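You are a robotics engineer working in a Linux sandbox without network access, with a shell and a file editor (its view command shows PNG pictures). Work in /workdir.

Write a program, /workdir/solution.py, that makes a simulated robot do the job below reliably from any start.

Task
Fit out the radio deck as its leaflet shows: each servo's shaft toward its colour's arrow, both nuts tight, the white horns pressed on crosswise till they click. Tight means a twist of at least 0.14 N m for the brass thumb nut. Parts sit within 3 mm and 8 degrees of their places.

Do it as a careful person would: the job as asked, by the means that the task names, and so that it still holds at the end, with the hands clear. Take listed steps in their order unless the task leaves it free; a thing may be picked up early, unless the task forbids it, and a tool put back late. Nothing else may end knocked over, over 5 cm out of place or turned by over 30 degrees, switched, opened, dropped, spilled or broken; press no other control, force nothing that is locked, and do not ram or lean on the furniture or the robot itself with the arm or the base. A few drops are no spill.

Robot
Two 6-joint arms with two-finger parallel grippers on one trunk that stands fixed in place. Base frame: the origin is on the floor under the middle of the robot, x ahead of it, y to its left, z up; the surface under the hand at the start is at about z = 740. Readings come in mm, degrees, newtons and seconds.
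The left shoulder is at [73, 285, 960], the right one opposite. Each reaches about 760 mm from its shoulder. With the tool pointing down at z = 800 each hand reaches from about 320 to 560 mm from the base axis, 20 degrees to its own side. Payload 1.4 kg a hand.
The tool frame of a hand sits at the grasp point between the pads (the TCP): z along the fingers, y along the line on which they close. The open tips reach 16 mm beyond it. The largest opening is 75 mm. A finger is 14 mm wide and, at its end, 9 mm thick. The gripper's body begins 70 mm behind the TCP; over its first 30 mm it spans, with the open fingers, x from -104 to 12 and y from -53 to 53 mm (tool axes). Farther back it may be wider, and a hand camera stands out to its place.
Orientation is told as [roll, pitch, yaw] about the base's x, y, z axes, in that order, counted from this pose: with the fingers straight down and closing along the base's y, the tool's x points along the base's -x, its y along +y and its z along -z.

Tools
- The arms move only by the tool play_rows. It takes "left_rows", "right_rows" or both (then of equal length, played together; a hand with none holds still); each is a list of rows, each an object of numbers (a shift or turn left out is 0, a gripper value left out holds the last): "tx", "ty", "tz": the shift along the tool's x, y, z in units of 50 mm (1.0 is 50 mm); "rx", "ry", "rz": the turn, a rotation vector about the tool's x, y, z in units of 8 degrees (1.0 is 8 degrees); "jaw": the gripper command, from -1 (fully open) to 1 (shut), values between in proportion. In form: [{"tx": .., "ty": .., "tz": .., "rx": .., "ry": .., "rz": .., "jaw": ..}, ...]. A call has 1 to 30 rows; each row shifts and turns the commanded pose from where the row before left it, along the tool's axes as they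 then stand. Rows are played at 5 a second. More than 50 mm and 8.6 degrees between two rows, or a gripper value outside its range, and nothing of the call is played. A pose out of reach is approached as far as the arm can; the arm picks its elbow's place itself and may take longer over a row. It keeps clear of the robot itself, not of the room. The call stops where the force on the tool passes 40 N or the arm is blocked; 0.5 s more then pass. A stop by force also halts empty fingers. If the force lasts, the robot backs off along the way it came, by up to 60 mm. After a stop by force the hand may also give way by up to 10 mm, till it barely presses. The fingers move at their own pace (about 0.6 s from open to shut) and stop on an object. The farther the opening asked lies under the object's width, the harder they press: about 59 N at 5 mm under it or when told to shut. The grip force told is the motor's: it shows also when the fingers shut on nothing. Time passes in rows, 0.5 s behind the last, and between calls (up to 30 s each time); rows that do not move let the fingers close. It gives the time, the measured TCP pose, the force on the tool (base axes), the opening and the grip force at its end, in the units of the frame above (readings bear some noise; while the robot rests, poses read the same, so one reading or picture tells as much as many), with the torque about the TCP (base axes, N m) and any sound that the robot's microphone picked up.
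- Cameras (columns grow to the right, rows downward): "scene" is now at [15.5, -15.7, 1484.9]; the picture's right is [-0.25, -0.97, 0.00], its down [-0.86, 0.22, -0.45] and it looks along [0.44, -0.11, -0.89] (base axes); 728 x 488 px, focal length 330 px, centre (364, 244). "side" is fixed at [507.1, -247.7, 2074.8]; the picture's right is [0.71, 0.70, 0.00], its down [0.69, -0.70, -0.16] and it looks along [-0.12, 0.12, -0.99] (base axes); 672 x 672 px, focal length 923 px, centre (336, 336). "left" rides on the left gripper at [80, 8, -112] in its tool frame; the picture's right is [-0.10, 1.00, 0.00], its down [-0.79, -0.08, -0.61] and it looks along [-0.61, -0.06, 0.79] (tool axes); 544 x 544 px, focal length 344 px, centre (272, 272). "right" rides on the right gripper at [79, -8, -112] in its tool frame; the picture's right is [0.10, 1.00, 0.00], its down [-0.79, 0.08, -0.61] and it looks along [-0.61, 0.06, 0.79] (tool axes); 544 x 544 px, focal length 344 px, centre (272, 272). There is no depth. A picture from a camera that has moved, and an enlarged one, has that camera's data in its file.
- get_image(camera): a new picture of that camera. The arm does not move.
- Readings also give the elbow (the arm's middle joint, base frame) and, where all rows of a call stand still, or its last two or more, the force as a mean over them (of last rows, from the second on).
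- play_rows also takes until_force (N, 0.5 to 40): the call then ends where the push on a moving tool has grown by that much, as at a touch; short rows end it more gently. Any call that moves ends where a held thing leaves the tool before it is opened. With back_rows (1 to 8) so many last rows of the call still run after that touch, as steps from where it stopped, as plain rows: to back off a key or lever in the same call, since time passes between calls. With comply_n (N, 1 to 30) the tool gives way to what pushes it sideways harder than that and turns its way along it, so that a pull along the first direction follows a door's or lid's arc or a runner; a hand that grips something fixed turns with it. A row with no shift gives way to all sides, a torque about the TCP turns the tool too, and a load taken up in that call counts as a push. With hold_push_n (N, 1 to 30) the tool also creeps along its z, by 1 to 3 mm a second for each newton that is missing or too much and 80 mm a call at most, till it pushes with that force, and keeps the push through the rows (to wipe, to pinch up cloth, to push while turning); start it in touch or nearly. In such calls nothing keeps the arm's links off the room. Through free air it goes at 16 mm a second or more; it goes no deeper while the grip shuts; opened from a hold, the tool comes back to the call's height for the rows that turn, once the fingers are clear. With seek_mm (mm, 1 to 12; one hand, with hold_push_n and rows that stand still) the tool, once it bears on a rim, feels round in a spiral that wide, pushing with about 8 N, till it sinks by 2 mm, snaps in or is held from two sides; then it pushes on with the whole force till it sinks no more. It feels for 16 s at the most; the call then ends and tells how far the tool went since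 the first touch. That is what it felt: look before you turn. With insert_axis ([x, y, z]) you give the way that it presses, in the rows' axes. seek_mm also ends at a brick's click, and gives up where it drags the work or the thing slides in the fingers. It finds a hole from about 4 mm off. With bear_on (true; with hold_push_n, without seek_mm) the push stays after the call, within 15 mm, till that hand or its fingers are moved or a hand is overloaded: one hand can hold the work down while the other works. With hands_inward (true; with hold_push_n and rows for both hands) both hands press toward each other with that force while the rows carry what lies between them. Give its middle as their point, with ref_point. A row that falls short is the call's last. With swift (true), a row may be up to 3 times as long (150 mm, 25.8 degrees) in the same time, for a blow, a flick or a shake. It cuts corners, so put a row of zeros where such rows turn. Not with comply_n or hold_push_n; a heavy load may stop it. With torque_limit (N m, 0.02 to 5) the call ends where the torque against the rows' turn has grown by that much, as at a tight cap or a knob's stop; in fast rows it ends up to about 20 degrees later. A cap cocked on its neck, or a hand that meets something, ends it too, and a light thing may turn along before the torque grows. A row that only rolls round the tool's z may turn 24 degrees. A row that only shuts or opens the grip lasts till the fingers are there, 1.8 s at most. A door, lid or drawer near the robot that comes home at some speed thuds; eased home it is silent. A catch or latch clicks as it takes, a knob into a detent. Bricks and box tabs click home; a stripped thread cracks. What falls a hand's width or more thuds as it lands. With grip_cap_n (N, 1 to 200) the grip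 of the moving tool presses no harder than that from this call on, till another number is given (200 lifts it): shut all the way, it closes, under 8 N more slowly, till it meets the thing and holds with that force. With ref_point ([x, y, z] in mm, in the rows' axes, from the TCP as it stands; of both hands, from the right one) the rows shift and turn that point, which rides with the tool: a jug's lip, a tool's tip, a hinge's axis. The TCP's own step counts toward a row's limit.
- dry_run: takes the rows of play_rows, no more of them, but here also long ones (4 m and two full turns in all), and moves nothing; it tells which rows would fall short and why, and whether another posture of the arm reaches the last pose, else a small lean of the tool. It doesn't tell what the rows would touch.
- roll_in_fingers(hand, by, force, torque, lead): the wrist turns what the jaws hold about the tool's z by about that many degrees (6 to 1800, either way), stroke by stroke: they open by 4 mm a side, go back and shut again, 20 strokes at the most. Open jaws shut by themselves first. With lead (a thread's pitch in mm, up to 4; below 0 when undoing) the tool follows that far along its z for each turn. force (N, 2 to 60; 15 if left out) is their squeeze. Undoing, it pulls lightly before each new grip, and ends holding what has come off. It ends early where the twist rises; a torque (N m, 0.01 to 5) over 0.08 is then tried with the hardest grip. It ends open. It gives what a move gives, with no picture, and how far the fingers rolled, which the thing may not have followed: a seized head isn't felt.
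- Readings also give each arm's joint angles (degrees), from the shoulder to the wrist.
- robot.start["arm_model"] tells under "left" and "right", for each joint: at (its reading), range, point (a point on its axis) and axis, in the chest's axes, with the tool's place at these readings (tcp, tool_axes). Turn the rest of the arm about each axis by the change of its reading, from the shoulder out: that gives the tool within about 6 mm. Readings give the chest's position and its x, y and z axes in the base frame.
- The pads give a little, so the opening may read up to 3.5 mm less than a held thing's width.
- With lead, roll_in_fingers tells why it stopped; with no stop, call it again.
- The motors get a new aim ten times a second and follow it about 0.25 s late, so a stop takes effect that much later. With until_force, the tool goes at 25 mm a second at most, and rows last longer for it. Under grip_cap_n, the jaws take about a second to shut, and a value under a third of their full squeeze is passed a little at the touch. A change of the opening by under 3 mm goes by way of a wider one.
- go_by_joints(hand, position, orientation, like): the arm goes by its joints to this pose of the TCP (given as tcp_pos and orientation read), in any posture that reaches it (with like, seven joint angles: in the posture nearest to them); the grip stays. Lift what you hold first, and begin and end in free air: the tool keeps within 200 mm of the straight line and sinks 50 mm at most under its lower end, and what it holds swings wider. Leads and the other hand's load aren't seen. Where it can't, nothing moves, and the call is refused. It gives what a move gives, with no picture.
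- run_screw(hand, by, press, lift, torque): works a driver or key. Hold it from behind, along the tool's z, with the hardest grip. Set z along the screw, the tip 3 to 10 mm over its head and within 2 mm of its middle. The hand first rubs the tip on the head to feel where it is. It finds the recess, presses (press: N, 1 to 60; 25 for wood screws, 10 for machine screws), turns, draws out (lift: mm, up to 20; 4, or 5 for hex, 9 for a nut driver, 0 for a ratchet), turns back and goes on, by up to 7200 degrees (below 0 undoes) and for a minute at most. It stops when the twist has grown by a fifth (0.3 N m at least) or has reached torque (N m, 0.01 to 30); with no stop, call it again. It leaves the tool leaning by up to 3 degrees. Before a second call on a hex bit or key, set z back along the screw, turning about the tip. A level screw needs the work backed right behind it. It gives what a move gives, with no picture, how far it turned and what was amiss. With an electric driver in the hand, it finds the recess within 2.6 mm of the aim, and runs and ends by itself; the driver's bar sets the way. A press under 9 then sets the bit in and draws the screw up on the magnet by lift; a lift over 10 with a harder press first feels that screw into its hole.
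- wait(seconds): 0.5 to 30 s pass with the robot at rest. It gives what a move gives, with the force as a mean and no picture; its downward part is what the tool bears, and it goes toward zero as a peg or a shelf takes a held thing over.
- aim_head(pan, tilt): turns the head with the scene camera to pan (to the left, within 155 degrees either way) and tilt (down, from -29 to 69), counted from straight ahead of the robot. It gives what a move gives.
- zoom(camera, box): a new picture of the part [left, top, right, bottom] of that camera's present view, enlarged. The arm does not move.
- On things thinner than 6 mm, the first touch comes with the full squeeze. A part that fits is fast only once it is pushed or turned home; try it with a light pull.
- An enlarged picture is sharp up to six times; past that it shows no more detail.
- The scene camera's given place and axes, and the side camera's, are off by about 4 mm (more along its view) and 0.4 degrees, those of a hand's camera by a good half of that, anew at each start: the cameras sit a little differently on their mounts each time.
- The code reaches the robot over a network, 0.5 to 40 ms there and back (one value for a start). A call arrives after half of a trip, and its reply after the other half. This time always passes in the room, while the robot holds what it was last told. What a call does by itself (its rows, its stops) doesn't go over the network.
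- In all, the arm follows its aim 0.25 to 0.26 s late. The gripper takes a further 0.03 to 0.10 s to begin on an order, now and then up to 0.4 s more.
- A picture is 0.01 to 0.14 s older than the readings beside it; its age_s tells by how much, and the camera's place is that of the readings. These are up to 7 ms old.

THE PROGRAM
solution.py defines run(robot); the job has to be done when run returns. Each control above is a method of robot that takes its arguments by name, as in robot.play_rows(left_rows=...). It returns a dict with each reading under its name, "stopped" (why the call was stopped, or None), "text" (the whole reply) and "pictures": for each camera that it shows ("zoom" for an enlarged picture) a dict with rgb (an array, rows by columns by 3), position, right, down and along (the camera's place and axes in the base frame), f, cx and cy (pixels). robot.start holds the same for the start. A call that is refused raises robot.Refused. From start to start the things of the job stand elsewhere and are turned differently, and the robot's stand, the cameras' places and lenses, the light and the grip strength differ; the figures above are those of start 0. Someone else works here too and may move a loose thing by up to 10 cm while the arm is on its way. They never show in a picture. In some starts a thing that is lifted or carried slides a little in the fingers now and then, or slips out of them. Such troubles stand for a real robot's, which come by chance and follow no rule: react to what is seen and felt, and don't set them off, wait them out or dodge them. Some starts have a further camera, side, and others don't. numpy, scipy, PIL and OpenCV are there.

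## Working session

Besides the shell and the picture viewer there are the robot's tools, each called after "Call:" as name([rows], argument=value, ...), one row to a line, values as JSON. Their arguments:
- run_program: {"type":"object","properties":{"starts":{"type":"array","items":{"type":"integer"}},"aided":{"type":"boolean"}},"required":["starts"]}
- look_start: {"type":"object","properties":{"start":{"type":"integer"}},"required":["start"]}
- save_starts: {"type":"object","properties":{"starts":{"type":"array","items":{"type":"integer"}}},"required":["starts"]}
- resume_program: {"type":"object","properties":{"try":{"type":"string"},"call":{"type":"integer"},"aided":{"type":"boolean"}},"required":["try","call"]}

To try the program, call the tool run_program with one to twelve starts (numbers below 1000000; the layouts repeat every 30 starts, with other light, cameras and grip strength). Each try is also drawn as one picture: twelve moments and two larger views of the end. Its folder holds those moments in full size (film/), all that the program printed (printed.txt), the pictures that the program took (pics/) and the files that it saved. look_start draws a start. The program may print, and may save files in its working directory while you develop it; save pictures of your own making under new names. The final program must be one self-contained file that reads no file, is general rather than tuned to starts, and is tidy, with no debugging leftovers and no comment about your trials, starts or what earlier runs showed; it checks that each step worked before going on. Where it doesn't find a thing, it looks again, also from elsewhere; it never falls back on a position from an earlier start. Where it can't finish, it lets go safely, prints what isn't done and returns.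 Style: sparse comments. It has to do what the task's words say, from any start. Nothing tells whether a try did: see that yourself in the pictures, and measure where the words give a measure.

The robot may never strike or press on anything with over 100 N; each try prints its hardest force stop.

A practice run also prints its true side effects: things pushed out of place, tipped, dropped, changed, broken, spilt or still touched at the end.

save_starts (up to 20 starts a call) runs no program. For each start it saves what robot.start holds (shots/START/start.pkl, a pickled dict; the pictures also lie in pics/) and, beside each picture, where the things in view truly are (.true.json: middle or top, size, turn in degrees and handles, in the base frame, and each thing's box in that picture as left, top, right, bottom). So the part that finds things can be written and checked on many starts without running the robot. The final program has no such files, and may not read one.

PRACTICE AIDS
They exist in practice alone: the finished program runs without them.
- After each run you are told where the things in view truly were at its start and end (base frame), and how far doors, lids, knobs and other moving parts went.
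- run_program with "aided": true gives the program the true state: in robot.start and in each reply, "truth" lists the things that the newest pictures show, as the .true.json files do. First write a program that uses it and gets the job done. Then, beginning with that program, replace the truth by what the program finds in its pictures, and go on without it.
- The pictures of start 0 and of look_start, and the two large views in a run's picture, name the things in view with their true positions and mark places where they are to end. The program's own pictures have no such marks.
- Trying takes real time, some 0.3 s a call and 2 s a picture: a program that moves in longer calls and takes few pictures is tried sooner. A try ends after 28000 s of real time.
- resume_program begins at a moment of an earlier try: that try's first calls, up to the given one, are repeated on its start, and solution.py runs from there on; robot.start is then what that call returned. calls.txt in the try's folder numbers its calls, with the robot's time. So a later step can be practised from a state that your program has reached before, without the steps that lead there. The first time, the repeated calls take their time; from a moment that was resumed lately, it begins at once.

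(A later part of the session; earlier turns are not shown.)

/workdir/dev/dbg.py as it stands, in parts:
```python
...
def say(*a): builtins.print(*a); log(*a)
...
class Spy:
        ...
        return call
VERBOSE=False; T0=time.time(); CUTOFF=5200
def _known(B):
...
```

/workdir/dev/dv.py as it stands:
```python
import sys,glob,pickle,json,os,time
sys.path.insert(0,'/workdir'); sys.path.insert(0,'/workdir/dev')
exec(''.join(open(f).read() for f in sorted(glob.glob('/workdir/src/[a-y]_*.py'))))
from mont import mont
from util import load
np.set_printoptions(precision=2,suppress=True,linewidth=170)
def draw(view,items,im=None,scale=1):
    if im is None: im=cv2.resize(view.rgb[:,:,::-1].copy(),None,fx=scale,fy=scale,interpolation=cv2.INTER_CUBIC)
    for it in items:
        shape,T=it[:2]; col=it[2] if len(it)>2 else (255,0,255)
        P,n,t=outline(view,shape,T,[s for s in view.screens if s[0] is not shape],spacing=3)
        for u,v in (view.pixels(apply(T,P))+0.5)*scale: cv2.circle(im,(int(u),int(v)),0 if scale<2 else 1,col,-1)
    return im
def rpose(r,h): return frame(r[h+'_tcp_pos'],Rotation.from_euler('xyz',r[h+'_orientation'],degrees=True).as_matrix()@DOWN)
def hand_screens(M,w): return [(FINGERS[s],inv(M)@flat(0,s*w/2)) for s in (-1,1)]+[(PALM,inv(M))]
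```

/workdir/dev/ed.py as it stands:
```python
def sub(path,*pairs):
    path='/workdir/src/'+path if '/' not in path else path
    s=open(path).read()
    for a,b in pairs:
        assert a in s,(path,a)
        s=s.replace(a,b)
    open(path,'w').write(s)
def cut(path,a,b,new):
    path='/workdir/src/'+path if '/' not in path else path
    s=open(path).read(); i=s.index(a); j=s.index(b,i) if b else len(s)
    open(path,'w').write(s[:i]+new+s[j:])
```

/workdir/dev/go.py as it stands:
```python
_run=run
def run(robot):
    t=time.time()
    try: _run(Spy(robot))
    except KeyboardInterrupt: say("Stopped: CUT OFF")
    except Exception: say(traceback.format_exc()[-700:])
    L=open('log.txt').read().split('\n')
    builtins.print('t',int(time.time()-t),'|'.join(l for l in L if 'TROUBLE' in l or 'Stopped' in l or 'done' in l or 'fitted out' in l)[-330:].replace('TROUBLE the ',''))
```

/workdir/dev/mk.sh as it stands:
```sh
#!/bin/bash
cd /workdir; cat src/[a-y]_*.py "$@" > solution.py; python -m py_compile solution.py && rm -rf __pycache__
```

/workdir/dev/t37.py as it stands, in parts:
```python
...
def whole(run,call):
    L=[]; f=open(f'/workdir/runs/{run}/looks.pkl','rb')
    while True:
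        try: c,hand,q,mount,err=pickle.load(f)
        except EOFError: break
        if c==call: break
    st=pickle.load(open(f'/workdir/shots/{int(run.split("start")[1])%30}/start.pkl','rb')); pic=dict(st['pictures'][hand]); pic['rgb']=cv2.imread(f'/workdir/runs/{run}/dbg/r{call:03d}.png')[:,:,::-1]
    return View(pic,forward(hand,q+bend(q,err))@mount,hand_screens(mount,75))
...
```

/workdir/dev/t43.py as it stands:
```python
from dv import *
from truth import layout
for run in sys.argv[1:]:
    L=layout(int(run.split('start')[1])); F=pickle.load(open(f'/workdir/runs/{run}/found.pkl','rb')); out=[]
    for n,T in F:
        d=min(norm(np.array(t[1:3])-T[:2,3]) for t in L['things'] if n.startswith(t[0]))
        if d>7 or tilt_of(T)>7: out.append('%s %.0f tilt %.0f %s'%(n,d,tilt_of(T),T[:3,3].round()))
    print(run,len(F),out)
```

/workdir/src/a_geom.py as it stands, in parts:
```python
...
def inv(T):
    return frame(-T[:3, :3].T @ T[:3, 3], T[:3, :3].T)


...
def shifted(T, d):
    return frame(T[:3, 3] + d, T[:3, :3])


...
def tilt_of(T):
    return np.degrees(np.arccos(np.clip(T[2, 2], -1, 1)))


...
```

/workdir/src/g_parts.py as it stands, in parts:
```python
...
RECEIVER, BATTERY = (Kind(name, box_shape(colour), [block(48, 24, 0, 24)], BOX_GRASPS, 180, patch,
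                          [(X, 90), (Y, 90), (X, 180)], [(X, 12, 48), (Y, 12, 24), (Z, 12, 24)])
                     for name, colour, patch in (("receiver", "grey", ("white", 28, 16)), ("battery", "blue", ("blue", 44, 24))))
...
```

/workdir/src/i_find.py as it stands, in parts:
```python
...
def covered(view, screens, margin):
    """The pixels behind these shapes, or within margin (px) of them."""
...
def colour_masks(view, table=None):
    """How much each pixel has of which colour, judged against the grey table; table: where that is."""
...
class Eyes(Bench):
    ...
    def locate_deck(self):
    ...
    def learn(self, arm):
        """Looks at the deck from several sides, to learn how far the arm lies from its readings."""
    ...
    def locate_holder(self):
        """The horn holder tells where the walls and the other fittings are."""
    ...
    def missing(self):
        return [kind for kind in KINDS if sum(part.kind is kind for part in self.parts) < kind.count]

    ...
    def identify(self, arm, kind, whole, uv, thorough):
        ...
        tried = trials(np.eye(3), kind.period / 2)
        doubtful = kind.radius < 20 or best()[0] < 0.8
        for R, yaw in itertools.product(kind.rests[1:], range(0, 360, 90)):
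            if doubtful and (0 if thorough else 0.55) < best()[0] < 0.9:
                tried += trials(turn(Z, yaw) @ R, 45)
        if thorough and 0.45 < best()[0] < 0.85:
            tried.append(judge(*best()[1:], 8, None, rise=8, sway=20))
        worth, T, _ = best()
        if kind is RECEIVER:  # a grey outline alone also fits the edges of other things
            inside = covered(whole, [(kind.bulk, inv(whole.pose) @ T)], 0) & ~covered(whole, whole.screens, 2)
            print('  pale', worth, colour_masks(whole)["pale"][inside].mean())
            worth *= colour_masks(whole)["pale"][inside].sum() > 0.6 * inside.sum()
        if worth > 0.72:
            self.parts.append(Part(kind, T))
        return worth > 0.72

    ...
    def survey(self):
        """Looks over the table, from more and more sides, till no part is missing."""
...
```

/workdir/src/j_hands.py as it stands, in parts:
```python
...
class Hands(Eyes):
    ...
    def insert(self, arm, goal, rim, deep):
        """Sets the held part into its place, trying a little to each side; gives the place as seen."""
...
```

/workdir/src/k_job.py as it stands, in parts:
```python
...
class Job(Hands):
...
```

```bash
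cd /workdir; python - <<'E'
import sys; sys.path.insert(0,'/workdir/dev')
from ed import *
cut('src/i_find.py','        if kind is RECEIVER:  # a grey outline','        if worth > 0.72:','''        if kind is RECEIVER and tilt_of(T) > 12:  # a grey outline alone also fits the edges of other things
            inside = covered(whole, [(kind.bulk, inv(whole.pose) @ T)], 0) & ~covered(whole, whole.screens, 2)
            worth *= colour_masks(whole)["dim"][inside].sum() > 0.3 * inside.sum()
''')
E
cat > dev/e21.py <<'E'
def run(robot):
    job=Job(Spy(robot)); job.locate_deck(); arm=job.arms[0]; job.learn(arm); job.locate_holder(); job.survey()
    pickle.dump([(p.kind.name,shifted(p.pose,-job.stand[:3,3])) for p in job.parts],open('found.pkl','wb'))
    say([k.name for k in job.missing()])
E
dev/mk.sh dev/dbg.py dev/e21.py
```

```text
(no output)
```

Call:
run_program(starts=[156,6,148])

```text
start 156: the program ran to its end; ended at 101 s after 58 calls; force stops 0; side effects: none; picture: runs/038_start156/film.png
truly, at the start (base frame, mm): plywood deck middle [425.0, -170.0, 781.0], turned -90.0 degrees; red servo middle [462.0, 75.0, 763.0], turned -164.0 degrees; yellow servo middle [498.0, -14.0, 763.0], turned 73.0 degrees; green servo middle [613.0, 45.0, 763.0], turned 137.0 degrees; blue radio battery middle [320.0, -188.0, 752.0], turned -76.0 degrees; grey receiver middle [636.0, -392.0, 752.0], turned -140.0 degrees; black clamp strap middle [574.0, -236.0, 747.0], turned -82.0 degrees; white servo horn middle [563.0, -112.0, 745.0], turned 1.0 degrees; white servo horn middle [524.0, -242.0, 751.0], turned 90.0 degrees; white servo horn middle [523.0, -296.0, 745.0], turned -141.0 degrees; brass thumb nut middle [569.0, -394.0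, 745.0], turned 29.0 degrees; brass thumb nut middle [453.0, -324.0, 745.0], turned -75.0 degrees; red nose cone middle [450.0, 240.0, 871.0], turned -90.0 degrees; broken black propeller middle [450.0, 250.0, 843.0], turned -90.0 degrees; horn holder middle [640.0, -100.0, 748.0], turned -90.0 degrees; orange propeller middle [615.0, 230.0, 771.0], turned -90.0 degrees
truly, at the end (base frame, mm): plywood deck middle [425.0, -170.0, 781.0], turned -90.0 degrees; red servo middle [462.0, 75.0, 763.0], turned -164.0 degrees; yellow servo middle [498.0, -14.0, 763.0], turned 73.0 degrees; green servo middle [613.0, 45.0, 763.0], turned 137.0 degrees; blue radio battery middle [320.0, -188.0, 752.0], turned -76.0 degrees; grey receiver middle [636.0, -392.0, 752.0], turned -140.0 degrees; black clamp strap middle [574.0, -236.0, 747.0], turned -82.0 degrees; white servo horn middle [563.0, -112.0, 745.0], turned 1.0 degrees; white servo horn middle [524.0, -242.0, 751.0], turned 90.0 degrees; white servo horn middle [523.0, -296.0, 745.0], turned -141.0 degrees; brass thumb nut middle [569.0, -394.0, 745.0], turned 29.0 degrees; brass thumb nut middle [453.0, -324.0, 745.0], turned -75.0 degrees; horn holder middle [640.0, -100.0, 748.0], turned -90.0 degrees; radio deck leaflet middle [784.0, -170.0, 873.0], turned -90.0 degrees; red nose cone middle [450.0, 240.0, 871.0], turned -90.0 degrees; broken black propeller middle [450.0, 250.0, 843.0], turned -90.0 degrees
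[]

start 6: the program ran to its end; ended at 99 s after 58 calls; force stops 0; side effects: none; picture: runs/038_start6/film.png
truly, at the start (base frame, mm): plywood deck middle [425.0, -170.0, 781.0], turned -90.0 degrees; red servo middle [462.0, 75.0, 763.0], turned -164.0 degrees; yellow servo middle [498.0, -14.0, 763.0], turned 73.0 degrees; green servo middle [613.0, 45.0, 763.0], turned 137.0 degrees; blue radio battery middle [320.0, -188.0, 752.0], turned -76.0 degrees; grey receiver middle [636.0, -392.0, 752.0], turned -140.0 degrees; black clamp strap middle [574.0, -236.0, 747.0], turned -82.0 degrees; white servo horn middle [563.0, -112.0, 745.0], turned 1.0 degrees; white servo horn middle [524.0, -242.0, 751.0], turned 90.0 degrees; white servo horn middle [523.0, -296.0, 745.0], turned -141.0 degrees; brass thumb nut middle [569.0, -394.0, 745.0], turned 29.0 degrees; brass thumb nut middle [453.0, -324.0, 745.0], turned -75.0 degrees; red nose cone middle [450.0, 240.0, 871.0], turned -90.0 degrees; broken black propeller middle [450.0, 250.0, 843.0], turned -90.0 degrees; orange propeller middle [615.0, 230.0, 771.0], turned -90.0 degrees; propeller holder middle [615.0, 230.0, 759.0], turned -90.0 degrees
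truly, at the end (base frame, mm): plywood deck middle [425.0, -170.0, 781.0], turned -90.0 degrees; red servo middle [462.0, 75.0, 763.0], turned -164.0 degrees; yellow servo middle [498.0, -14.0, 763.0], turned 73.0 degrees; green servo middle [613.0, 45.0, 763.0], turned 137.0 degrees; blue radio battery middle [320.0, -188.0, 752.0], turned -76.0 degrees; grey receiver middle [636.0, -392.0, 752.0], turned -140.0 degrees; black clamp strap middle [574.0, -236.0, 747.0], turned -82.0 degrees; white servo horn middle [563.0, -112.0, 745.0], turned 1.0 degrees; white servo horn middle [524.0, -242.0, 751.0], turned 90.0 degrees; white servo horn middle [523.0, -296.0, 745.0], turned -141.0 degrees; brass thumb nut middle [569.0, -394.0, 745.0], turned 29.0 degrees; brass thumb nut middle [453.0, -324.0, 745.0], turned -75.0 degrees; horn holder middle [640.0, -100.0, 748.0], turned -90.0 degrees; radio deck leaflet middle [784.0, -170.0, 873.0], turned -90.0 degrees; red nose cone middle [450.0, 240.0, 871.0], turned -90.0 degrees; broken black propeller middle [450.0, 250.0, 843.0], turned -90.0 degrees
[]

start 148: the program ran to its end; ended at 101 s after 60 calls; force stops 0; side effects: none; picture: runs/038_start148/film.png
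truly, at the start (base frame, mm): plywood deck middle [404.0, -158.0, 781.0], turned -100.0 degrees; red servo middle [379.0, 46.0, 763.0], turned -164.0 degrees; yellow servo middle [584.0, 21.0, 763.0], turned 105.0 degrees; green servo middle [449.0, 8.0, 763.0], turned 128.0 degrees; blue radio battery middle [353.0, -388.0, 752.0], turned -51.0 degrees; grey receiver middle [527.0, -152.0, 752.0], turned 84.0 degrees; black clamp strap middle [458.0, -373.0, 747.0], turned -141.0 degrees; white servo horn middle [540.0, -258.0, 745.0], turned 144.0 degrees; white servo horn middle [615.0, -287.0, 745.0], turned -75.0 degrees; white servo horn middle [553.0, -86.0, 745.0], turned -79.0 degrees; brass thumb nut middle [644.0, -375.0, 745.0], turned -139.0 degrees; brass thumb nut middle [338.0, -311.0, 745.0], turned 155.0 degrees; red nose cone middle [450.0, 240.0, 871.0], turned -90.0 degrees; broken black propeller middle [450.0, 250.0, 843.0], turned -90.0 degrees
truly, at the end (base frame, mm): plywood deck middle [404.0, -158.0, 781.0], turned -100.0 degrees; red servo middle [379.0, 46.0, 763.0], turned -164.0 degrees; yellow servo middle [584.0, 21.0, 763.0], turned 105.0 degrees; green servo middle [449.0, 8.0, 763.0], turned 128.0 degrees; blue radio battery middle [353.0, -388.0, 752.0], turned -51.0 degrees; grey receiver middle [527.0, -152.0, 752.0], turned 84.0 degrees; black clamp strap middle [458.0, -373.0, 747.0], turned -141.0 degrees; white servo horn middle [540.0, -258.0, 745.0], turned 144.0 degrees; white servo horn middle [615.0, -287.0, 745.0], turned -75.0 degrees; white servo horn middle [553.0, -86.0, 745.0], turned -79.0 degrees; brass thumb nut middle [644.0, -375.0, 745.0], turned -139.0 degrees; brass thumb nut middle [338.0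, -311.0, 745.0], turned 155.0 degrees; red nose cone middle [450.0, 240.0, 871.0], turned -90.0 degrees; broken black propeller middle [450.0, 250.0, 843.0], turned -90.0 degrees; horn holder middle [640.0, -100.0, 748.0], turned -90.0 degrees; orange propeller middle [615.0, 230.0, 771.0], turned -90.0 degrees
[]
```

```bash
cd /workdir/dev; python t43.py 038_start{156,6,148}; cd ..; sed -i 's/CUTOFF=5200/CUTOFF=4200/' dev/dbg.py; cp -r src old/src_039; dev/mk.sh dev/dbg.py dev/go.py
```

```text
038_start156 11 []
038_start6 11 []
038_start148 11 ['yellow servo 8 tilt 0 [585.  29. 740.]', 'red servo 9 tilt 0 [378.  55. 740.]']
```

Call:
run_program(starts=[181,185,187,189,196,200,202,204,207,210,216,218])

```text
start 181: the program ran to its end; ended at 1352 s after 897 calls; force stops 0; side effects: none; picture: runs/039_start181/film.png
truly, at the start (base frame, mm): plywood deck middle [319.0, -169.0, 781.0], turned -86.0 degrees; red servo middle [451.0, -207.0, 763.0], turned 32.0 degrees; yellow servo middle [476.0, -61.0, 763.0], turned 78.0 degrees; green servo middle [429.0, 91.0, 763.0], turned -8.0 degrees; blue radio battery middle [273.0, -376.0, 752.0], turned -85.0 degrees; grey receiver middle [547.0, -354.0, 752.0], turned -57.0 degrees; black clamp strap middle [493.0, -274.0, 747.0], turned -88.0 degrees; white servo horn middle [471.0, 9.0, 745.0], turned 126.0 degrees; white servo horn middle [429.0, -145.0, 745.0], turned 59.0 degrees; white servo horn middle [319.0, -339.0, 745.0], turned -70.0 degrees; brass thumb nut middle [219.0, -335.0, 745.0], turned -37.0 degrees; brass thumb nut middle [449.0, -374.0, 745.0], turned 65.0 degrees; red nose cone middle [350.0, 240.0, 871.0], turned -90.0 degrees; broken black propeller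 middle [350.0, 250.0, 843.0], turned -90.0 degrees; horn holder middle [540.0, -100.0, 748.0], turned -90.0 degrees; orange propeller middle [515.0, 230.0, 771.0], turned -90.0 degrees
truly, at the end (base frame, mm): plywood deck middle [319.0, -170.0, 781.0], turned -86.0 degrees; red servo middle [314.0, -98.0, 781.0], turned -87.0 degrees; yellow servo middle [317.0, -140.0, 781.0], turned 93.0 degrees; green servo middle [320.0, -182.0, 781.0], turned -86.0 degrees; blue radio battery middle [305.0, -239.0, 796.0], turned -87.0 degrees; grey receiver middle [342.0, -236.0, 796.0], turned -86.0 degrees; black clamp strap middle [323.0, -238.0, 815.0], turned -87.0 degrees; white servo horn middle [324.0, -97.0, 804.0], turned 94.0 degrees; white servo horn middle [307.0, -140.0, 804.0], turned 95.0 degrees; white servo horn middle [330.0, -181.0, 804.0], turned -86.0 degrees; brass thumb nut middle [275.0, -240.0, 819.0], turned -86.0 degrees; brass thumb nut middle [371.0, -234.0, 819.0], turned 130.0 degrees; red nose cone middle [350.0, 240.0, 871.0], turned -90.0 degrees
t 2402 897 The radio deck is fitted out.

start 185: the program ran to its end; ended at 1477 s after 1041 calls; force stops 0; side effects: none; picture: runs/039_start185/film.png
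truly, at the start (base frame, mm): plywood deck middle [410.0, -172.0, 781.0], turned -97.0 degrees; red servo middle [602.0, 43.0, 763.0], turned 90.0 degrees; yellow servo middle [447.0, 14.0, 763.0], turned 155.0 degrees; green servo middle [536.0, -45.0, 763.0], turned -170.0 degrees; blue radio battery middle [489.0, -339.0, 752.0], turned -31.0 degrees; grey receiver middle [562.0, -371.0, 752.0], turned -111.0 degrees; black clamp strap middle [566.0, -194.0, 747.0], turned -31.0 degrees; white servo horn middle [540.0, -157.0, 745.0], turned -60.0 degrees; white servo horn middle [639.0, -315.0, 745.0], turned -34.0 degrees; white servo horn middle [525.0, 43.0, 745.0], turned -139.0 degrees; brass thumb nut middle [356.0, -384.0, 745.0], turned 89.0 degrees; brass thumb nut middle [510.0, -407.0, 745.0], turned -71.0 degrees; red nose cone middle [450.0, 240.0, 871.0], turned -90.0 degrees; broken black propeller middle [450.0, 250.0, 843.0], turned -90.0 degrees; horn holder middle [640.0, -100.0, 748.0], turned -90.0 degrees; orange propeller middle [615.0, 230.0, 771.0], turned -90.0 degrees
truly, at the end (base frame, mm): plywood deck middle [410.0, -173.0, 781.0], turned -97.0 degrees; red servo middle [420.0, -101.0, 781.0], turned -97.0 degrees; yellow servo middle [415.0, -143.0, 781.0], turned 82.0 degrees; green servo middle [409.0, -184.0, 781.0], turned -97.0 degrees; blue radio battery middle [382.0, -237.0, 796.0], turned -97.0 degrees; grey receiver middle [420.0, -243.0, 796.0], turned -97.0 degrees; black clamp strap middle [402.0, -241.0, 815.0], turned -97.0 degrees; white servo horn middle [419.0, -185.0, 804.0], turned 84.0 degrees; white servo horn middle [430.0, -102.0, 804.0], turned 82.0 degrees; white servo horn middle [405.0, -141.0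, 804.0], turned 83.0 degrees; brass thumb nut middle [449.0, -246.0, 819.0], turned 139.0 degrees; brass thumb nut middle [354.0, -234.0, 819.0], turned 98.0 degrees
t 2630 207 red servo sticks|1041 The radio deck is fitted out.

start 187: the program ran to its end; ended at 1295 s after 851 calls; force stops 0; side effects: none; picture: runs/039_start187/film.png
truly, at the start (base frame, mm): plywood deck middle [325.0, -170.0, 781.0], turned -90.0 degrees; red servo middle [477.0, -144.0, 763.0], turned -179.0 degrees; yellow servo middle [464.0, 67.0, 763.0], turned -122.0 degrees; green servo middle [454.0, -17.0, 763.0], turned -77.0 degrees; blue radio battery middle [233.0, -366.0, 752.0], turned -77.0 degrees; grey receiver middle [306.0, -381.0, 752.0], turned 49.0 degrees; black clamp strap middle [494.0, -253.0, 747.0], turned -44.0 degrees; white servo horn middle [475.0, -386.0, 745.0], turned -83.0 degrees; white servo horn middle [405.0, 131.0, 745.0], turned 89.0 degrees; white servo horn middle [471.0, -337.0, 745.0], turned 159.0 degrees; brass thumb nut middle [231.0, -270.0, 745.0], turned 13.0 degrees; brass thumb nut middle [397.0, -347.0, 745.0], turned 40.0 degrees; red nose cone middle [350.0, 240.0, 871.0], turned -90.0 degrees; broken black propeller middle [350.0, 250.0, 843.0], turned -90.0 degrees; horn holder middle [540.0, -100.0, 748.0], turned -90.0 degrees; orange propeller middle [515.0, 230.0, 771.0], turned -90.0 degrees
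truly, at the end (base frame, mm): plywood deck middle [325.0, -170.0, 781.0], turned -90.0 degrees; red servo middle [326.0, -98.0, 781.0], turned -90.0 degrees; yellow servo middle [326.0, -140.0, 781.0], turned 90.0 degrees; green servo middle [325.0, -182.0, 781.0], turned -90.0 degrees; blue radio battery middle [306.0, -238.0, 796.0], turned -90.0 degrees; grey receiver middle [344.0, -238.0, 796.0], turned 90.0 degrees; black clamp strap middle [326.0, -239.0, 815.0], turned -90.0 degrees; white servo horn middle [335.0, -182.0, 804.0], turned -90.0 degrees; white servo horn middle [336.0, -98.0, 804.0], turned 90.0 degrees; white servo horn middle [316.0, -140.0, 804.0], turned -89.0 degrees; brass thumb nut middle [277.0, -238.0, 819.0], turned 7.0 degrees; brass thumb nut middle [373.0, -238.0, 819.0], turned 72.0 degrees; red nose cone middle [350.0, 240.0, 871.0], turned -90.0 degrees
t 2344 851 The radio deck is fitted out.

start 189: the program ran to its end; ended at 1160 s after 751 calls; force stops 0; side effects: none; picture: runs/039_start189/film.png
truly, at the start (base frame, mm): plywood deck middle [278.0, -178.0, 781.0], turned 80.0 degrees; red servo middle [417.0, -194.0, 763.0], turned -99.0 degrees; yellow servo middle [410.0, -103.0, 763.0], turned 7.0 degrees; green servo middle [406.0, -43.0, 763.0], turned 105.0 degrees; blue radio battery middle [496.0, -390.0, 752.0], turned -53.0 degrees; grey receiver middle [347.0, -350.0, 752.0], turned 5.0 degrees; black clamp strap middle [445.0, -310.0, 747.0], turned -87.0 degrees; white servo horn middle [419.0, -275.0, 745.0], turned 25.0 degrees; white servo horn middle [412.0, -374.0, 745.0], turned -20.0 degrees; white servo horn middle [497.0, -234.0, 757.0], turned 11.0 degrees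; brass thumb nut middle [410.0, -421.0, 745.0], turned -117.0 degrees; brass thumb nut middle [281.0, -402.0, 745.0], turned -43.0 degrees; broken black propeller middle [300.0, 200.0, 843.0], turned -90.0 degrees; horn holder middle [490.0, -150.0, 748.0], turned -90.0 degrees; orange propeller middle [465.0, 180.0, 771.0], turned -90.0 degrees; propeller holder middle [465.0, 180.0, 759.0], turned -90.0 degrees
truly, at the end (base frame, mm): plywood deck middle [278.0, -178.0, 781.0], turned 80.0 degrees; red servo middle [266.0, -249.0, 781.0], turned 81.0 degrees; yellow servo middle [273.0, -207.0, 781.0], turned -100.0 degrees; green servo middle [281.0, -166.0, 781.0], turned 80.0 degrees; blue radio battery middle [308.0, -115.0, 796.0], turned -100.0 degrees; grey receiver middle [271.0, -108.0, 796.0], turned -100.0 degrees; black clamp strap middle [290.0, -110.0, 815.0], turned -100.0 degrees; white servo horn middle [256.0, -247.0, 804.0], turned -99.0 degrees; white servo horn middle [271.0, -164.0, 804.0], turned -100.0 degrees; white servo horn middle [283.0, -209.0, 804.0], turned -100.0 degrees; brass thumb nut middle [337.0, -120.0, 819.0], turned 139.0 degrees; brass thumb nut middle [243.0, -103.0, 819.0], turned 5.0 degrees
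t 2102 751 The radio deck is fitted out.

start 196: the program ran to its end; ended at 1382 s after 899 calls; force stops 0; side effects: none; picture: runs/039_start196/film.png
truly, at the start (base frame, mm): plywood deck middle [318.0, -162.0, 781.0], turned -83.0 degrees; red servo middle [434.0, -139.0, 763.0], turned 163.0 degrees; yellow servo middle [354.0, 111.0, 763.0], turned -39.0 degrees; green servo middle [457.0, -263.0, 763.0], turned -66.0 degrees; blue radio battery middle [296.0, -404.0, 752.0], turned -96.0 degrees; grey receiver middle [371.0, -397.0, 752.0], turned -128.0 degrees; black clamp strap middle [549.0, -278.0, 747.0], turned -178.0 degrees; white servo horn middle [291.0, 54.0, 745.0], turned -43.0 degrees; white servo horn middle [444.0, 12.0, 745.0], turned -175.0 degrees; white servo horn middle [382.0, -327.0, 745.0], turned -72.0 degrees; brass thumb nut middle [319.0, -322.0, 745.0], turned -49.0 degrees; brass thumb nut middle [518.0, 27.0, 745.0], turned -28.0 degrees; red nose cone middle [350.0, 240.0, 871.0], turned -90.0 degrees; broken black propeller middle [350.0, 250.0, 843.0], turned -90.0 degrees; horn holder middle [540.0, -100.0, 748.0], turned -90.0 degrees; orange propeller middle [515.0, 230.0, 771.0], turned -90.0 degrees
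truly, at the end (base frame, mm): plywood deck middle [318.0, -161.0, 781.0], turned -83.0 degrees; red servo middle [309.0, -90.0, 781.0], turned -83.0 degrees; yellow servo middle [315.0, -132.0, 781.0], turned 97.0 degrees; green servo middle [319.0, -173.0, 781.0], turned -83.0 degrees; blue radio battery middle [308.0, -232.0, 796.0], turned 97.0 degrees; grey receiver middle [346.0, -227.0, 796.0], turned 97.0 degrees; black clamp strap middle [326.0, -230.0, 815.0], turned 97.0 degrees; white servo horn middle [319.0, -88.0, 804.0], turned -81.0 degrees; white servo horn middle [305.0, -133.0, 804.0], turned 98.0 degrees; white servo horn middle [329.0, -172.0, 804.0], turned -82.0 degrees; brass thumb nut middle [374.0, -223.0, 819.0], turned 17.0 degrees; brass thumb nut middle [279.0, -235.0, 819.0], turned 102.0 degrees; red nose cone middle [350.0, 240.0, 871.0], turned -90.0 degrees
t 2567 899 The radio deck is fitted out.

start 200: the program ran to its end; ended at 1304 s after 847 calls; force stops 0; side effects: none; picture: runs/039_start200/film.png
truly, at the start (base frame, mm): plywood deck middle [264.0, -187.0, 781.0], turned -90.0 degrees; red servo middle [352.0, 83.0, 763.0], turned -126.0 degrees; yellow servo middle [375.0, -2.0, 763.0], turned -73.0 degrees; green servo middle [225.0, -351.0, 763.0], turned -80.0 degrees; blue radio battery middle [441.0, -309.0, 752.0], turned 48.0 degrees; grey receiver middle [427.0, -57.0, 752.0], turned 26.0 degrees; black clamp strap middle [388.0, -160.0, 747.0], turned 33.0 degrees; white servo horn middle [380.0, -242.0, 745.0], turned 80.0 degrees; white servo horn middle [411.0, -170.0, 745.0], turned 45.0 degrees; white servo horn middle [380.0, -288.0, 745.0], turned -15.0 degrees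; brass thumb nut middle [482.0, -238.0, 745.0], turned 174.0 degrees; brass thumb nut middle [398.0, -401.0, 745.0], turned -8.0 degrees; red nose cone middle [300.0, 240.0, 871.0], turned -90.0 degrees; broken black propeller middle [300.0, 250.0, 843.0], turned -90.0 degrees; horn holder middle [490.0, -100.0, 748.0], turned -90.0 degrees; orange propeller middle [465.0, 230.0, 771.0], turned -90.0 degrees
truly, at the end (base frame, mm): plywood deck middle [264.0, -187.0, 781.0], turned -90.0 degrees; red servo middle [265.0, -115.0, 781.0], turned -90.0 degrees; yellow servo middle [265.0, -157.0, 781.0], turned 89.0 degrees; green servo middle [265.0, -199.0, 781.0], turned -90.0 degrees; blue radio battery middle [245.0, -255.0, 796.0], turned 90.0 degrees; grey receiver middle [283.0, -255.0, 796.0], turned -91.0 degrees; black clamp strap middle [264.0, -255.0, 815.0], turned -90.0 degrees; white servo horn middle [255.0, -157.0, 804.0], turned 90.0 degrees; white servo horn middle [275.0, -115.0, 804.0], turned -90.0 degrees; white servo horn middle [275.0, -199.0, 804.0], turned -90.0 degrees; brass thumb nut middle [312.0, -256.0, 819.0], turned 122.0 degrees; brass thumb nut middle [216.0, -255.0, 819.0], turned -78.0 degrees; red nose cone middle [300.0, 240.0, 871.0], turned -90.0 degrees
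t 2424 847 The radio deck is fitted out.

start 202: the program ran to its end; ended at 1263 s after 880 calls; force stops 0; side effects: none; picture: runs/039_start202/film.png
truly, at the start (base frame, mm): plywood deck middle [382.0, -83.0, 781.0], turned 96.0 degrees; red servo middle [516.0, -137.0, 763.0], turned -99.0 degrees; yellow servo middle [465.0, 94.0, 763.0], turned -96.0 degrees; green servo middle [497.0, -3.0, 763.0], turned 9.0 degrees; blue radio battery middle [350.0, -273.0, 752.0], turned -19.0 degrees; grey receiver middle [429.0, -310.0, 752.0], turned 6.0 degrees; black clamp strap middle [506.0, -264.0, 747.0], turned -86.0 degrees; white servo horn middle [508.0, -336.0, 745.0], turned 153.0 degrees; white servo horn middle [371.0, -371.0, 745.0], turned -163.0 degrees; white servo horn middle [493.0, -227.0, 745.0], turned -2.0 degrees; brass thumb nut middle [320.0, -402.0, 745.0], turned -81.0 degrees; brass thumb nut middle [283.0, -304.0, 745.0], turned 58.0 degrees; red nose cone middle [400.0, 240.0, 871.0], turned -90.0 degrees; broken black propeller middle [400.0, 250.0, 843.0], turned -90.0 degrees; horn holder middle [590.0, -100.0, 748.0], turned -90.0 degrees; orange propeller middle [565.0, 230.0, 771.0], turned -90.0 degrees
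truly, at the end (base frame, mm): plywood deck middle [382.0, -83.0, 781.0], turned 95.0 degrees; red servo middle [389.0, -155.0, 781.0], turned 95.0 degrees; yellow servo middle [385.0, -113.0, 781.0], turned -83.0 degrees; green servo middle [381.0, -71.0, 781.0], turned 95.0 degrees; blue radio battery middle [394.0, -13.0, 796.0], turned -84.0 degrees; grey receiver middle [357.0, -17.0, 796.0], turned -84.0 degrees; black clamp strap middle [376.0, -15.0, 815.0], turned -85.0 degrees; white servo horn middle [371.0, -72.0, 804.0], turned 96.0 degrees; white servo horn middle [379.0, -156.0, 804.0], turned 96.0 degrees; white servo horn middle [395.0, -112.0, 804.0], turned 96.0 degrees; brass thumb nut middle [423.0, -11.0, 819.0], turned -69.0 degrees; brass thumb nut middle [328.0, -20.0, 819.0], turned -177.0 degrees
t 2241 450 nut is not where it was|880 The radio deck is fitted out.

start 204: the program ran to its end; ended at 1416 s after 910 calls; force stops 0; side effects: none; picture: runs/039_start204/film.png
truly, at the start (base frame, mm): plywood deck middle [303.0, -168.0, 781.0], turned -80.0 degrees; red servo middle [364.0, 17.0, 763.0], turned 90.0 degrees; yellow servo middle [497.0, 34.0, 763.0], turned 84.0 degrees; green servo middle [439.0, -171.0, 763.0], turned 75.0 degrees; blue radio battery middle [363.0, -353.0, 752.0], turned -110.0 degrees; grey receiver middle [498.0, -341.0, 752.0], turned -72.0 degrees; black clamp strap middle [511.0, -233.0, 747.0], turned -78.0 degrees; white servo horn middle [437.0, -337.0, 745.0], turned 137.0 degrees; white servo horn middle [420.0, -261.0, 745.0], turned -88.0 degrees; white servo horn middle [545.0, -229.0, 751.0], turned 58.0 degrees; brass thumb nut middle [345.0, -408.0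, 745.0], turned -178.0 degrees; brass thumb nut middle [249.0, -322.0, 745.0], turned 35.0 degrees; broken black propeller middle [350.0, 250.0, 843.0], turned -90.0 degrees; horn holder middle [540.0, -100.0, 748.0], turned -90.0 degrees; orange propeller middle [515.0, 230.0, 771.0], turned -90.0 degrees; propeller holder middle [515.0, 230.0, 759.0], turned -90.0 degrees
truly, at the end (base frame, mm): plywood deck middle [303.0, -168.0, 781.0], turned -79.0 degrees; red servo middle [290.0, -96.0, 781.0], turned -79.0 degrees; yellow servo middle [298.0, -138.0, 781.0], turned 100.0 degrees; green servo middle [306.0, -179.0, 781.0], turned -80.0 degrees; blue radio battery middle [297.0, -238.0, 796.0], turned -80.0 degrees; grey receiver middle [335.0, -230.0, 796.0], turned -79.0 degrees; black clamp strap middle [317.0, -235.0, 815.0], turned 100.0 degrees; white servo horn middle [316.0, -177.0, 804.0], turned 101.0 degrees; white servo horn middle [289.0, -140.0, 804.0], turned -80.0 degrees; white servo horn middle [300.0, -95.0, 804.0], turned -79.0 degrees; brass thumb nut middle [269.0, -243.0, 819.0], turned -4.0 degrees; brass thumb nut middle [363.0, -226.0, 819.0], turned 142.0 degrees
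t 2559 110 TROUBLE there is less room at the yellow servo than it seemed|910 The radio deck is fitted out.

start 207: the program ran to its end; ended at 1263 s after 820 calls; force stops 0; side effects: none; picture: runs/039_start207/film.png
truly, at the start (base frame, mm): plywood deck middle [315.0, -179.0, 781.0], turned -81.0 degrees; red servo middle [392.0, 80.0, 763.0], turned -47.0 degrees; yellow servo middle [410.0, -9.0, 763.0], turned -179.0 degrees; green servo middle [456.0, -361.0, 763.0], turned -177.0 degrees; blue radio battery middle [306.0, -385.0, 752.0], turned -33.0 degrees; grey receiver middle [515.0, -403.0, 752.0], turned -96.0 degrees; black clamp strap middle [491.0, -231.0, 747.0], turned -117.0 degrees; white servo horn middle [447.0, -154.0, 745.0], turned -70.0 degrees; white servo horn middle [484.0, -93.0, 745.0], turned 103.0 degrees; white servo horn middle [489.0, -156.0, 745.0], turned -115.0 degrees; brass thumb nut middle [369.0, -364.0, 745.0], turned -51.0 degrees; brass thumb nut middle [536.0, -302.0, 745.0], turned -40.0 degrees; red nose cone middle [350.0, 240.0, 871.0], turned -90.0 degrees; broken black propeller middle [350.0, 250.0, 843.0], turned -90.0 degrees; horn holder middle [540.0, -100.0, 748.0], turned -90.0 degrees; orange propeller middle [515.0, 230.0, 771.0], turned -90.0 degrees
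truly, at the end (base frame, mm): plywood deck middle [315.0, -179.0, 781.0], turned -81.0 degrees; red servo middle [303.0, -107.0, 781.0], turned -81.0 degrees; yellow servo middle [311.0, -149.0, 781.0], turned 99.0 degrees; green servo middle [317.0, -191.0, 781.0], turned -81.0 degrees; blue radio battery middle [308.0, -249.0, 796.0], turned -81.0 degrees; grey receiver middle [346.0, -243.0, 796.0], turned -81.0 degrees; black clamp strap middle [327.0, -247.0, 815.0], turned -81.0 degrees; white servo horn middle [327.0, -190.0, 804.0], turned -80.0 degrees; white servo horn middle [301.0, -151.0, 804.0], turned 100.0 degrees; white servo horn middle [313.0, -106.0, 804.0], turned -80.0 degrees; brass thumb nut middle [374.0, -238.0, 819.0], turned -2.0 degrees; brass thumb nut middle [279.0, -254.0, 819.0], turned 100.0 degrees; red nose cone middle [350.0, 240.0, 871.0], turned -90.0 degrees; broken black propeller middle [350.0, 250.0, 843.0], turned -90.0 degrees
t 2311 279 strap has moved|820 The radio deck is fitted out.

start 210: the program ran to its end; ended at 1238 s after 821 calls; force stops 0; side effects: none; picture: runs/039_start210/film.png
truly, at the start (base frame, mm): plywood deck middle [300.0, -43.0, 781.0], turned 91.0 degrees; red servo middle [420.0, -208.0, 763.0], turned -118.0 degrees; yellow servo middle [465.0, 100.0, 763.0], turned -3.0 degrees; green servo middle [437.0, -119.0, 763.0], turned 1.0 degrees; blue radio battery middle [293.0, -344.0, 752.0], turned 121.0 degrees; grey receiver middle [318.0, -258.0, 752.0], turned -69.0 degrees; black clamp strap middle [495.0, -284.0, 747.0], turned -102.0 degrees; white servo horn middle [484.0, -16.0, 745.0], turned 77.0 degrees; white servo horn middle [542.0,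 -172.0, 757.0], turned 113.0 degrees; white servo horn middle [405.0, -293.0, 745.0], turned -154.0 degrees; brass thumb nut middle [504.0, -370.0, 745.0], turned 162.0 degrees; brass thumb nut middle [433.0, -359.0, 745.0], turned 64.0 degrees; red nose cone middle [350.0, 240.0, 871.0], turned -90.0 degrees; broken black propeller middle [350.0, 250.0, 843.0], turned -90.0 degrees; horn holder middle [540.0, -100.0, 748.0], turned -90.0 degrees; orange propeller middle [515.0, 230.0, 771.0], turned -90.0 degrees
truly, at the end (base frame, mm): plywood deck middle [300.0, -43.0, 781.0], turned 91.0 degrees; red servo middle [302.0, -115.0, 781.0], turned 91.0 degrees; yellow servo middle [301.0, -73.0, 781.0], turned -89.0 degrees; green servo middle [300.0, -31.0, 781.0], turned 91.0 degrees; blue radio battery middle [318.0, 26.0, 796.0], turned 90.0 degrees; grey receiver middle [280.0, 25.0, 796.0], turned -89.0 degrees; black clamp strap middle [299.0, 25.0, 815.0], turned -89.0 degrees; white servo horn middle [311.0, -73.0, 804.0], turned 91.0 degrees; white servo horn middle [292.0, -115.0, 804.0], turned 92.0 degrees; white servo horn middle [290.0, -31.0, 804.0], turned 91.0 degrees; brass thumb nut middle [347.0, 25.0, 819.0], turned 101.0 degrees; brass thumb nut middle [251.0, 24.0, 819.0], turned -162.0 degrees; red nose cone middle [350.0, 240.0, 871.0], turned -90.0 degrees
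t 2157 746 fingers do not get down beside the horn|787 fingers do not get down beside the horn|821 The radio deck is fitted out.

start 216: the program ran to its end; ended at 1377 s after 936 calls; force stops 0; side effects: none; picture: runs/039_start216/film.png
truly, at the start (base frame, mm): plywood deck middle [425.0, -170.0, 781.0], turned -90.0 degrees; red servo middle [462.0, 75.0, 763.0], turned -164.0 degrees; yellow servo middle [498.0, -14.0, 763.0], turned 73.0 degrees; green servo middle [613.0, 45.0, 763.0], turned 137.0 degrees; blue radio battery middle [320.0, -188.0, 752.0], turned -76.0 degrees; grey receiver middle [636.0, -392.0, 752.0], turned -140.0 degrees; black clamp strap middle [574.0, -236.0, 747.0], turned -82.0 degrees; white servo horn middle [563.0, -112.0, 745.0], turned 1.0 degrees; white servo horn middle [524.0, -242.0, 751.0], turned 90.0 degrees; white servo horn middle [523.0, -296.0, 745.0], turned -141.0 degrees; brass thumb nut middle [569.0, -394.0, 745.0], turned 29.0 degrees; brass thumb nut middle [453.0, -324.0, 745.0], turned -75.0 degrees; red nose cone middle [450.0, 240.0, 871.0], turned -90.0 degrees; broken black propeller middle [450.0, 250.0, 843.0], turned -90.0 degrees; horn holder middle [640.0, -100.0, 748.0], turned -90.0 degrees; orange propeller middle [615.0, 230.0, 771.0], turned -90.0 degrees
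truly, at the end (base frame, mm): plywood deck middle [425.0, -170.0, 781.0], turned -90.0 degrees; red servo middle [426.0, -98.0, 781.0], turned -90.0 degrees; yellow servo middle [425.0, -141.0, 781.0], turned 90.0 degrees; green servo middle [425.0, -182.0, 781.0], turned -90.0 degrees; blue radio battery middle [407.0, -239.0, 796.0], turned -90.0 degrees; grey receiver middle [445.0, -238.0, 796.0], turned 90.0 degrees; black clamp strap middle [426.0, -239.0, 815.0], turned -90.0 degrees; white servo horn middle [436.0, -98.0, 804.0], turned -90.0 degrees; white servo horn middle [415.0, -141.0, 804.0], turned 90.0 degrees; white servo horn middle [435.0, -182.0, 804.0], turned -90.0 degrees; brass thumb nut middle [377.0, -238.0, 819.0], turned -76.0 degrees; brass thumb nut middle [473.0, -238.0, 819.0], turned -25.0 degrees
t 2500 936 The radio deck is fitted out.

start 218: the program ran to its end; ended at 1316 s after 860 calls; force stops 0; side effects: none; picture: runs/039_start218/film.png
truly, at the start (base frame, mm): plywood deck middle [312.0, -142.0, 781.0], turned -92.0 degrees; red servo middle [463.0, -174.0, 763.0], turned -19.0 degrees; yellow servo middle [469.0, -50.0, 763.0], turned -98.0 degrees; green servo middle [361.0, 30.0, 763.0], turned -51.0 degrees; blue radio battery middle [319.0, -339.0, 752.0], turned 73.0 degrees; grey receiver middle [506.0, -368.0, 752.0], turned 89.0 degrees; black clamp strap middle [495.0, -239.0, 747.0], turned -100.0 degrees; white servo horn middle [400.0, -294.0, 745.0], turned -71.0 degrees; white servo horn middle [423.0, -247.0, 746.0], turned 132.0 degrees; white servo horn middle [443.0, 40.0, 745.0], turned -12.0 degrees; brass thumb nut middle [448.0, -314.0, 745.0], turned -11.0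 degrees; brass thumb nut middle [418.0, -415.0, 745.0], turned 8.0 degrees; red nose cone middle [350.0, 240.0, 871.0], turned -90.0 degrees; broken black propeller middle [350.0, 250.0, 843.0], turned -90.0 degrees; horn holder middle [540.0, -100.0, 748.0], turned -90.0 degrees; orange propeller middle [515.0, 230.0, 771.0], turned -90.0 degrees
truly, at the end (base frame, mm): plywood deck middle [312.0, -142.0, 781.0], turned -92.0 degrees; red servo middle [315.0, -70.0, 781.0], turned -92.0 degrees; yellow servo middle [313.0, -112.0, 781.0], turned 88.0 degrees; green servo middle [312.0, -154.0, 781.0], turned -92.0 degrees; blue radio battery middle [291.0, -209.0, 796.0], turned 88.0 degrees; grey receiver middle [329.0, -210.0, 796.0], turned 88.0 degrees; black clamp strap middle [311.0, -210.0, 815.0], turned -92.0 degrees; white servo horn middle [322.0, -155.0, 804.0], turned -92.0 degrees; white servo horn middle [325.0, -70.0, 804.0], turned -91.0 degrees; white servo horn middle [303.0, -111.0, 804.0], turned -92.0 degrees; brass thumb nut middle [358.0, -211.0, 819.0], turned -4.0 degrees; brass thumb nut middle [263.0, -209.0, 819.0], turned -98.0 degrees; red nose cone middle [350.0, 240.0, 871.0], turned -90.0 degrees
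t 2345 255 strap is not where it was|860 The radio deck is fitted out.
```

```bash
cd /workdir && cat dev/final.sh && ls src && wc -l src/*.py
```

```text
#!/bin/bash
cd /workdir; cat src/[a-y]_*.py | grep -vE "^\s*print\('" > solution.py; python -m py_compile solution.py && rm -rf __pycache__; grep -n "print(" solution.py
a_geom.py
b_models.py
c_vision.py
d_kin.py
e_arm.py
f_room.py
g_parts.py
h_bench.py
i_find.py
j_hands.py
k_job.py
  128 src/a_geom.py
   69 src/b_models.py
  181 src/c_vision.py
   48 src/d_kin.py
  219 src/e_arm.py
   65 src/f_room.py
  166 src/g_parts.py
  261 src/h_bench.py
  362 src/i_find.py
  151 src/j_hands.py
  310 src/k_job.py
 1960 total
```

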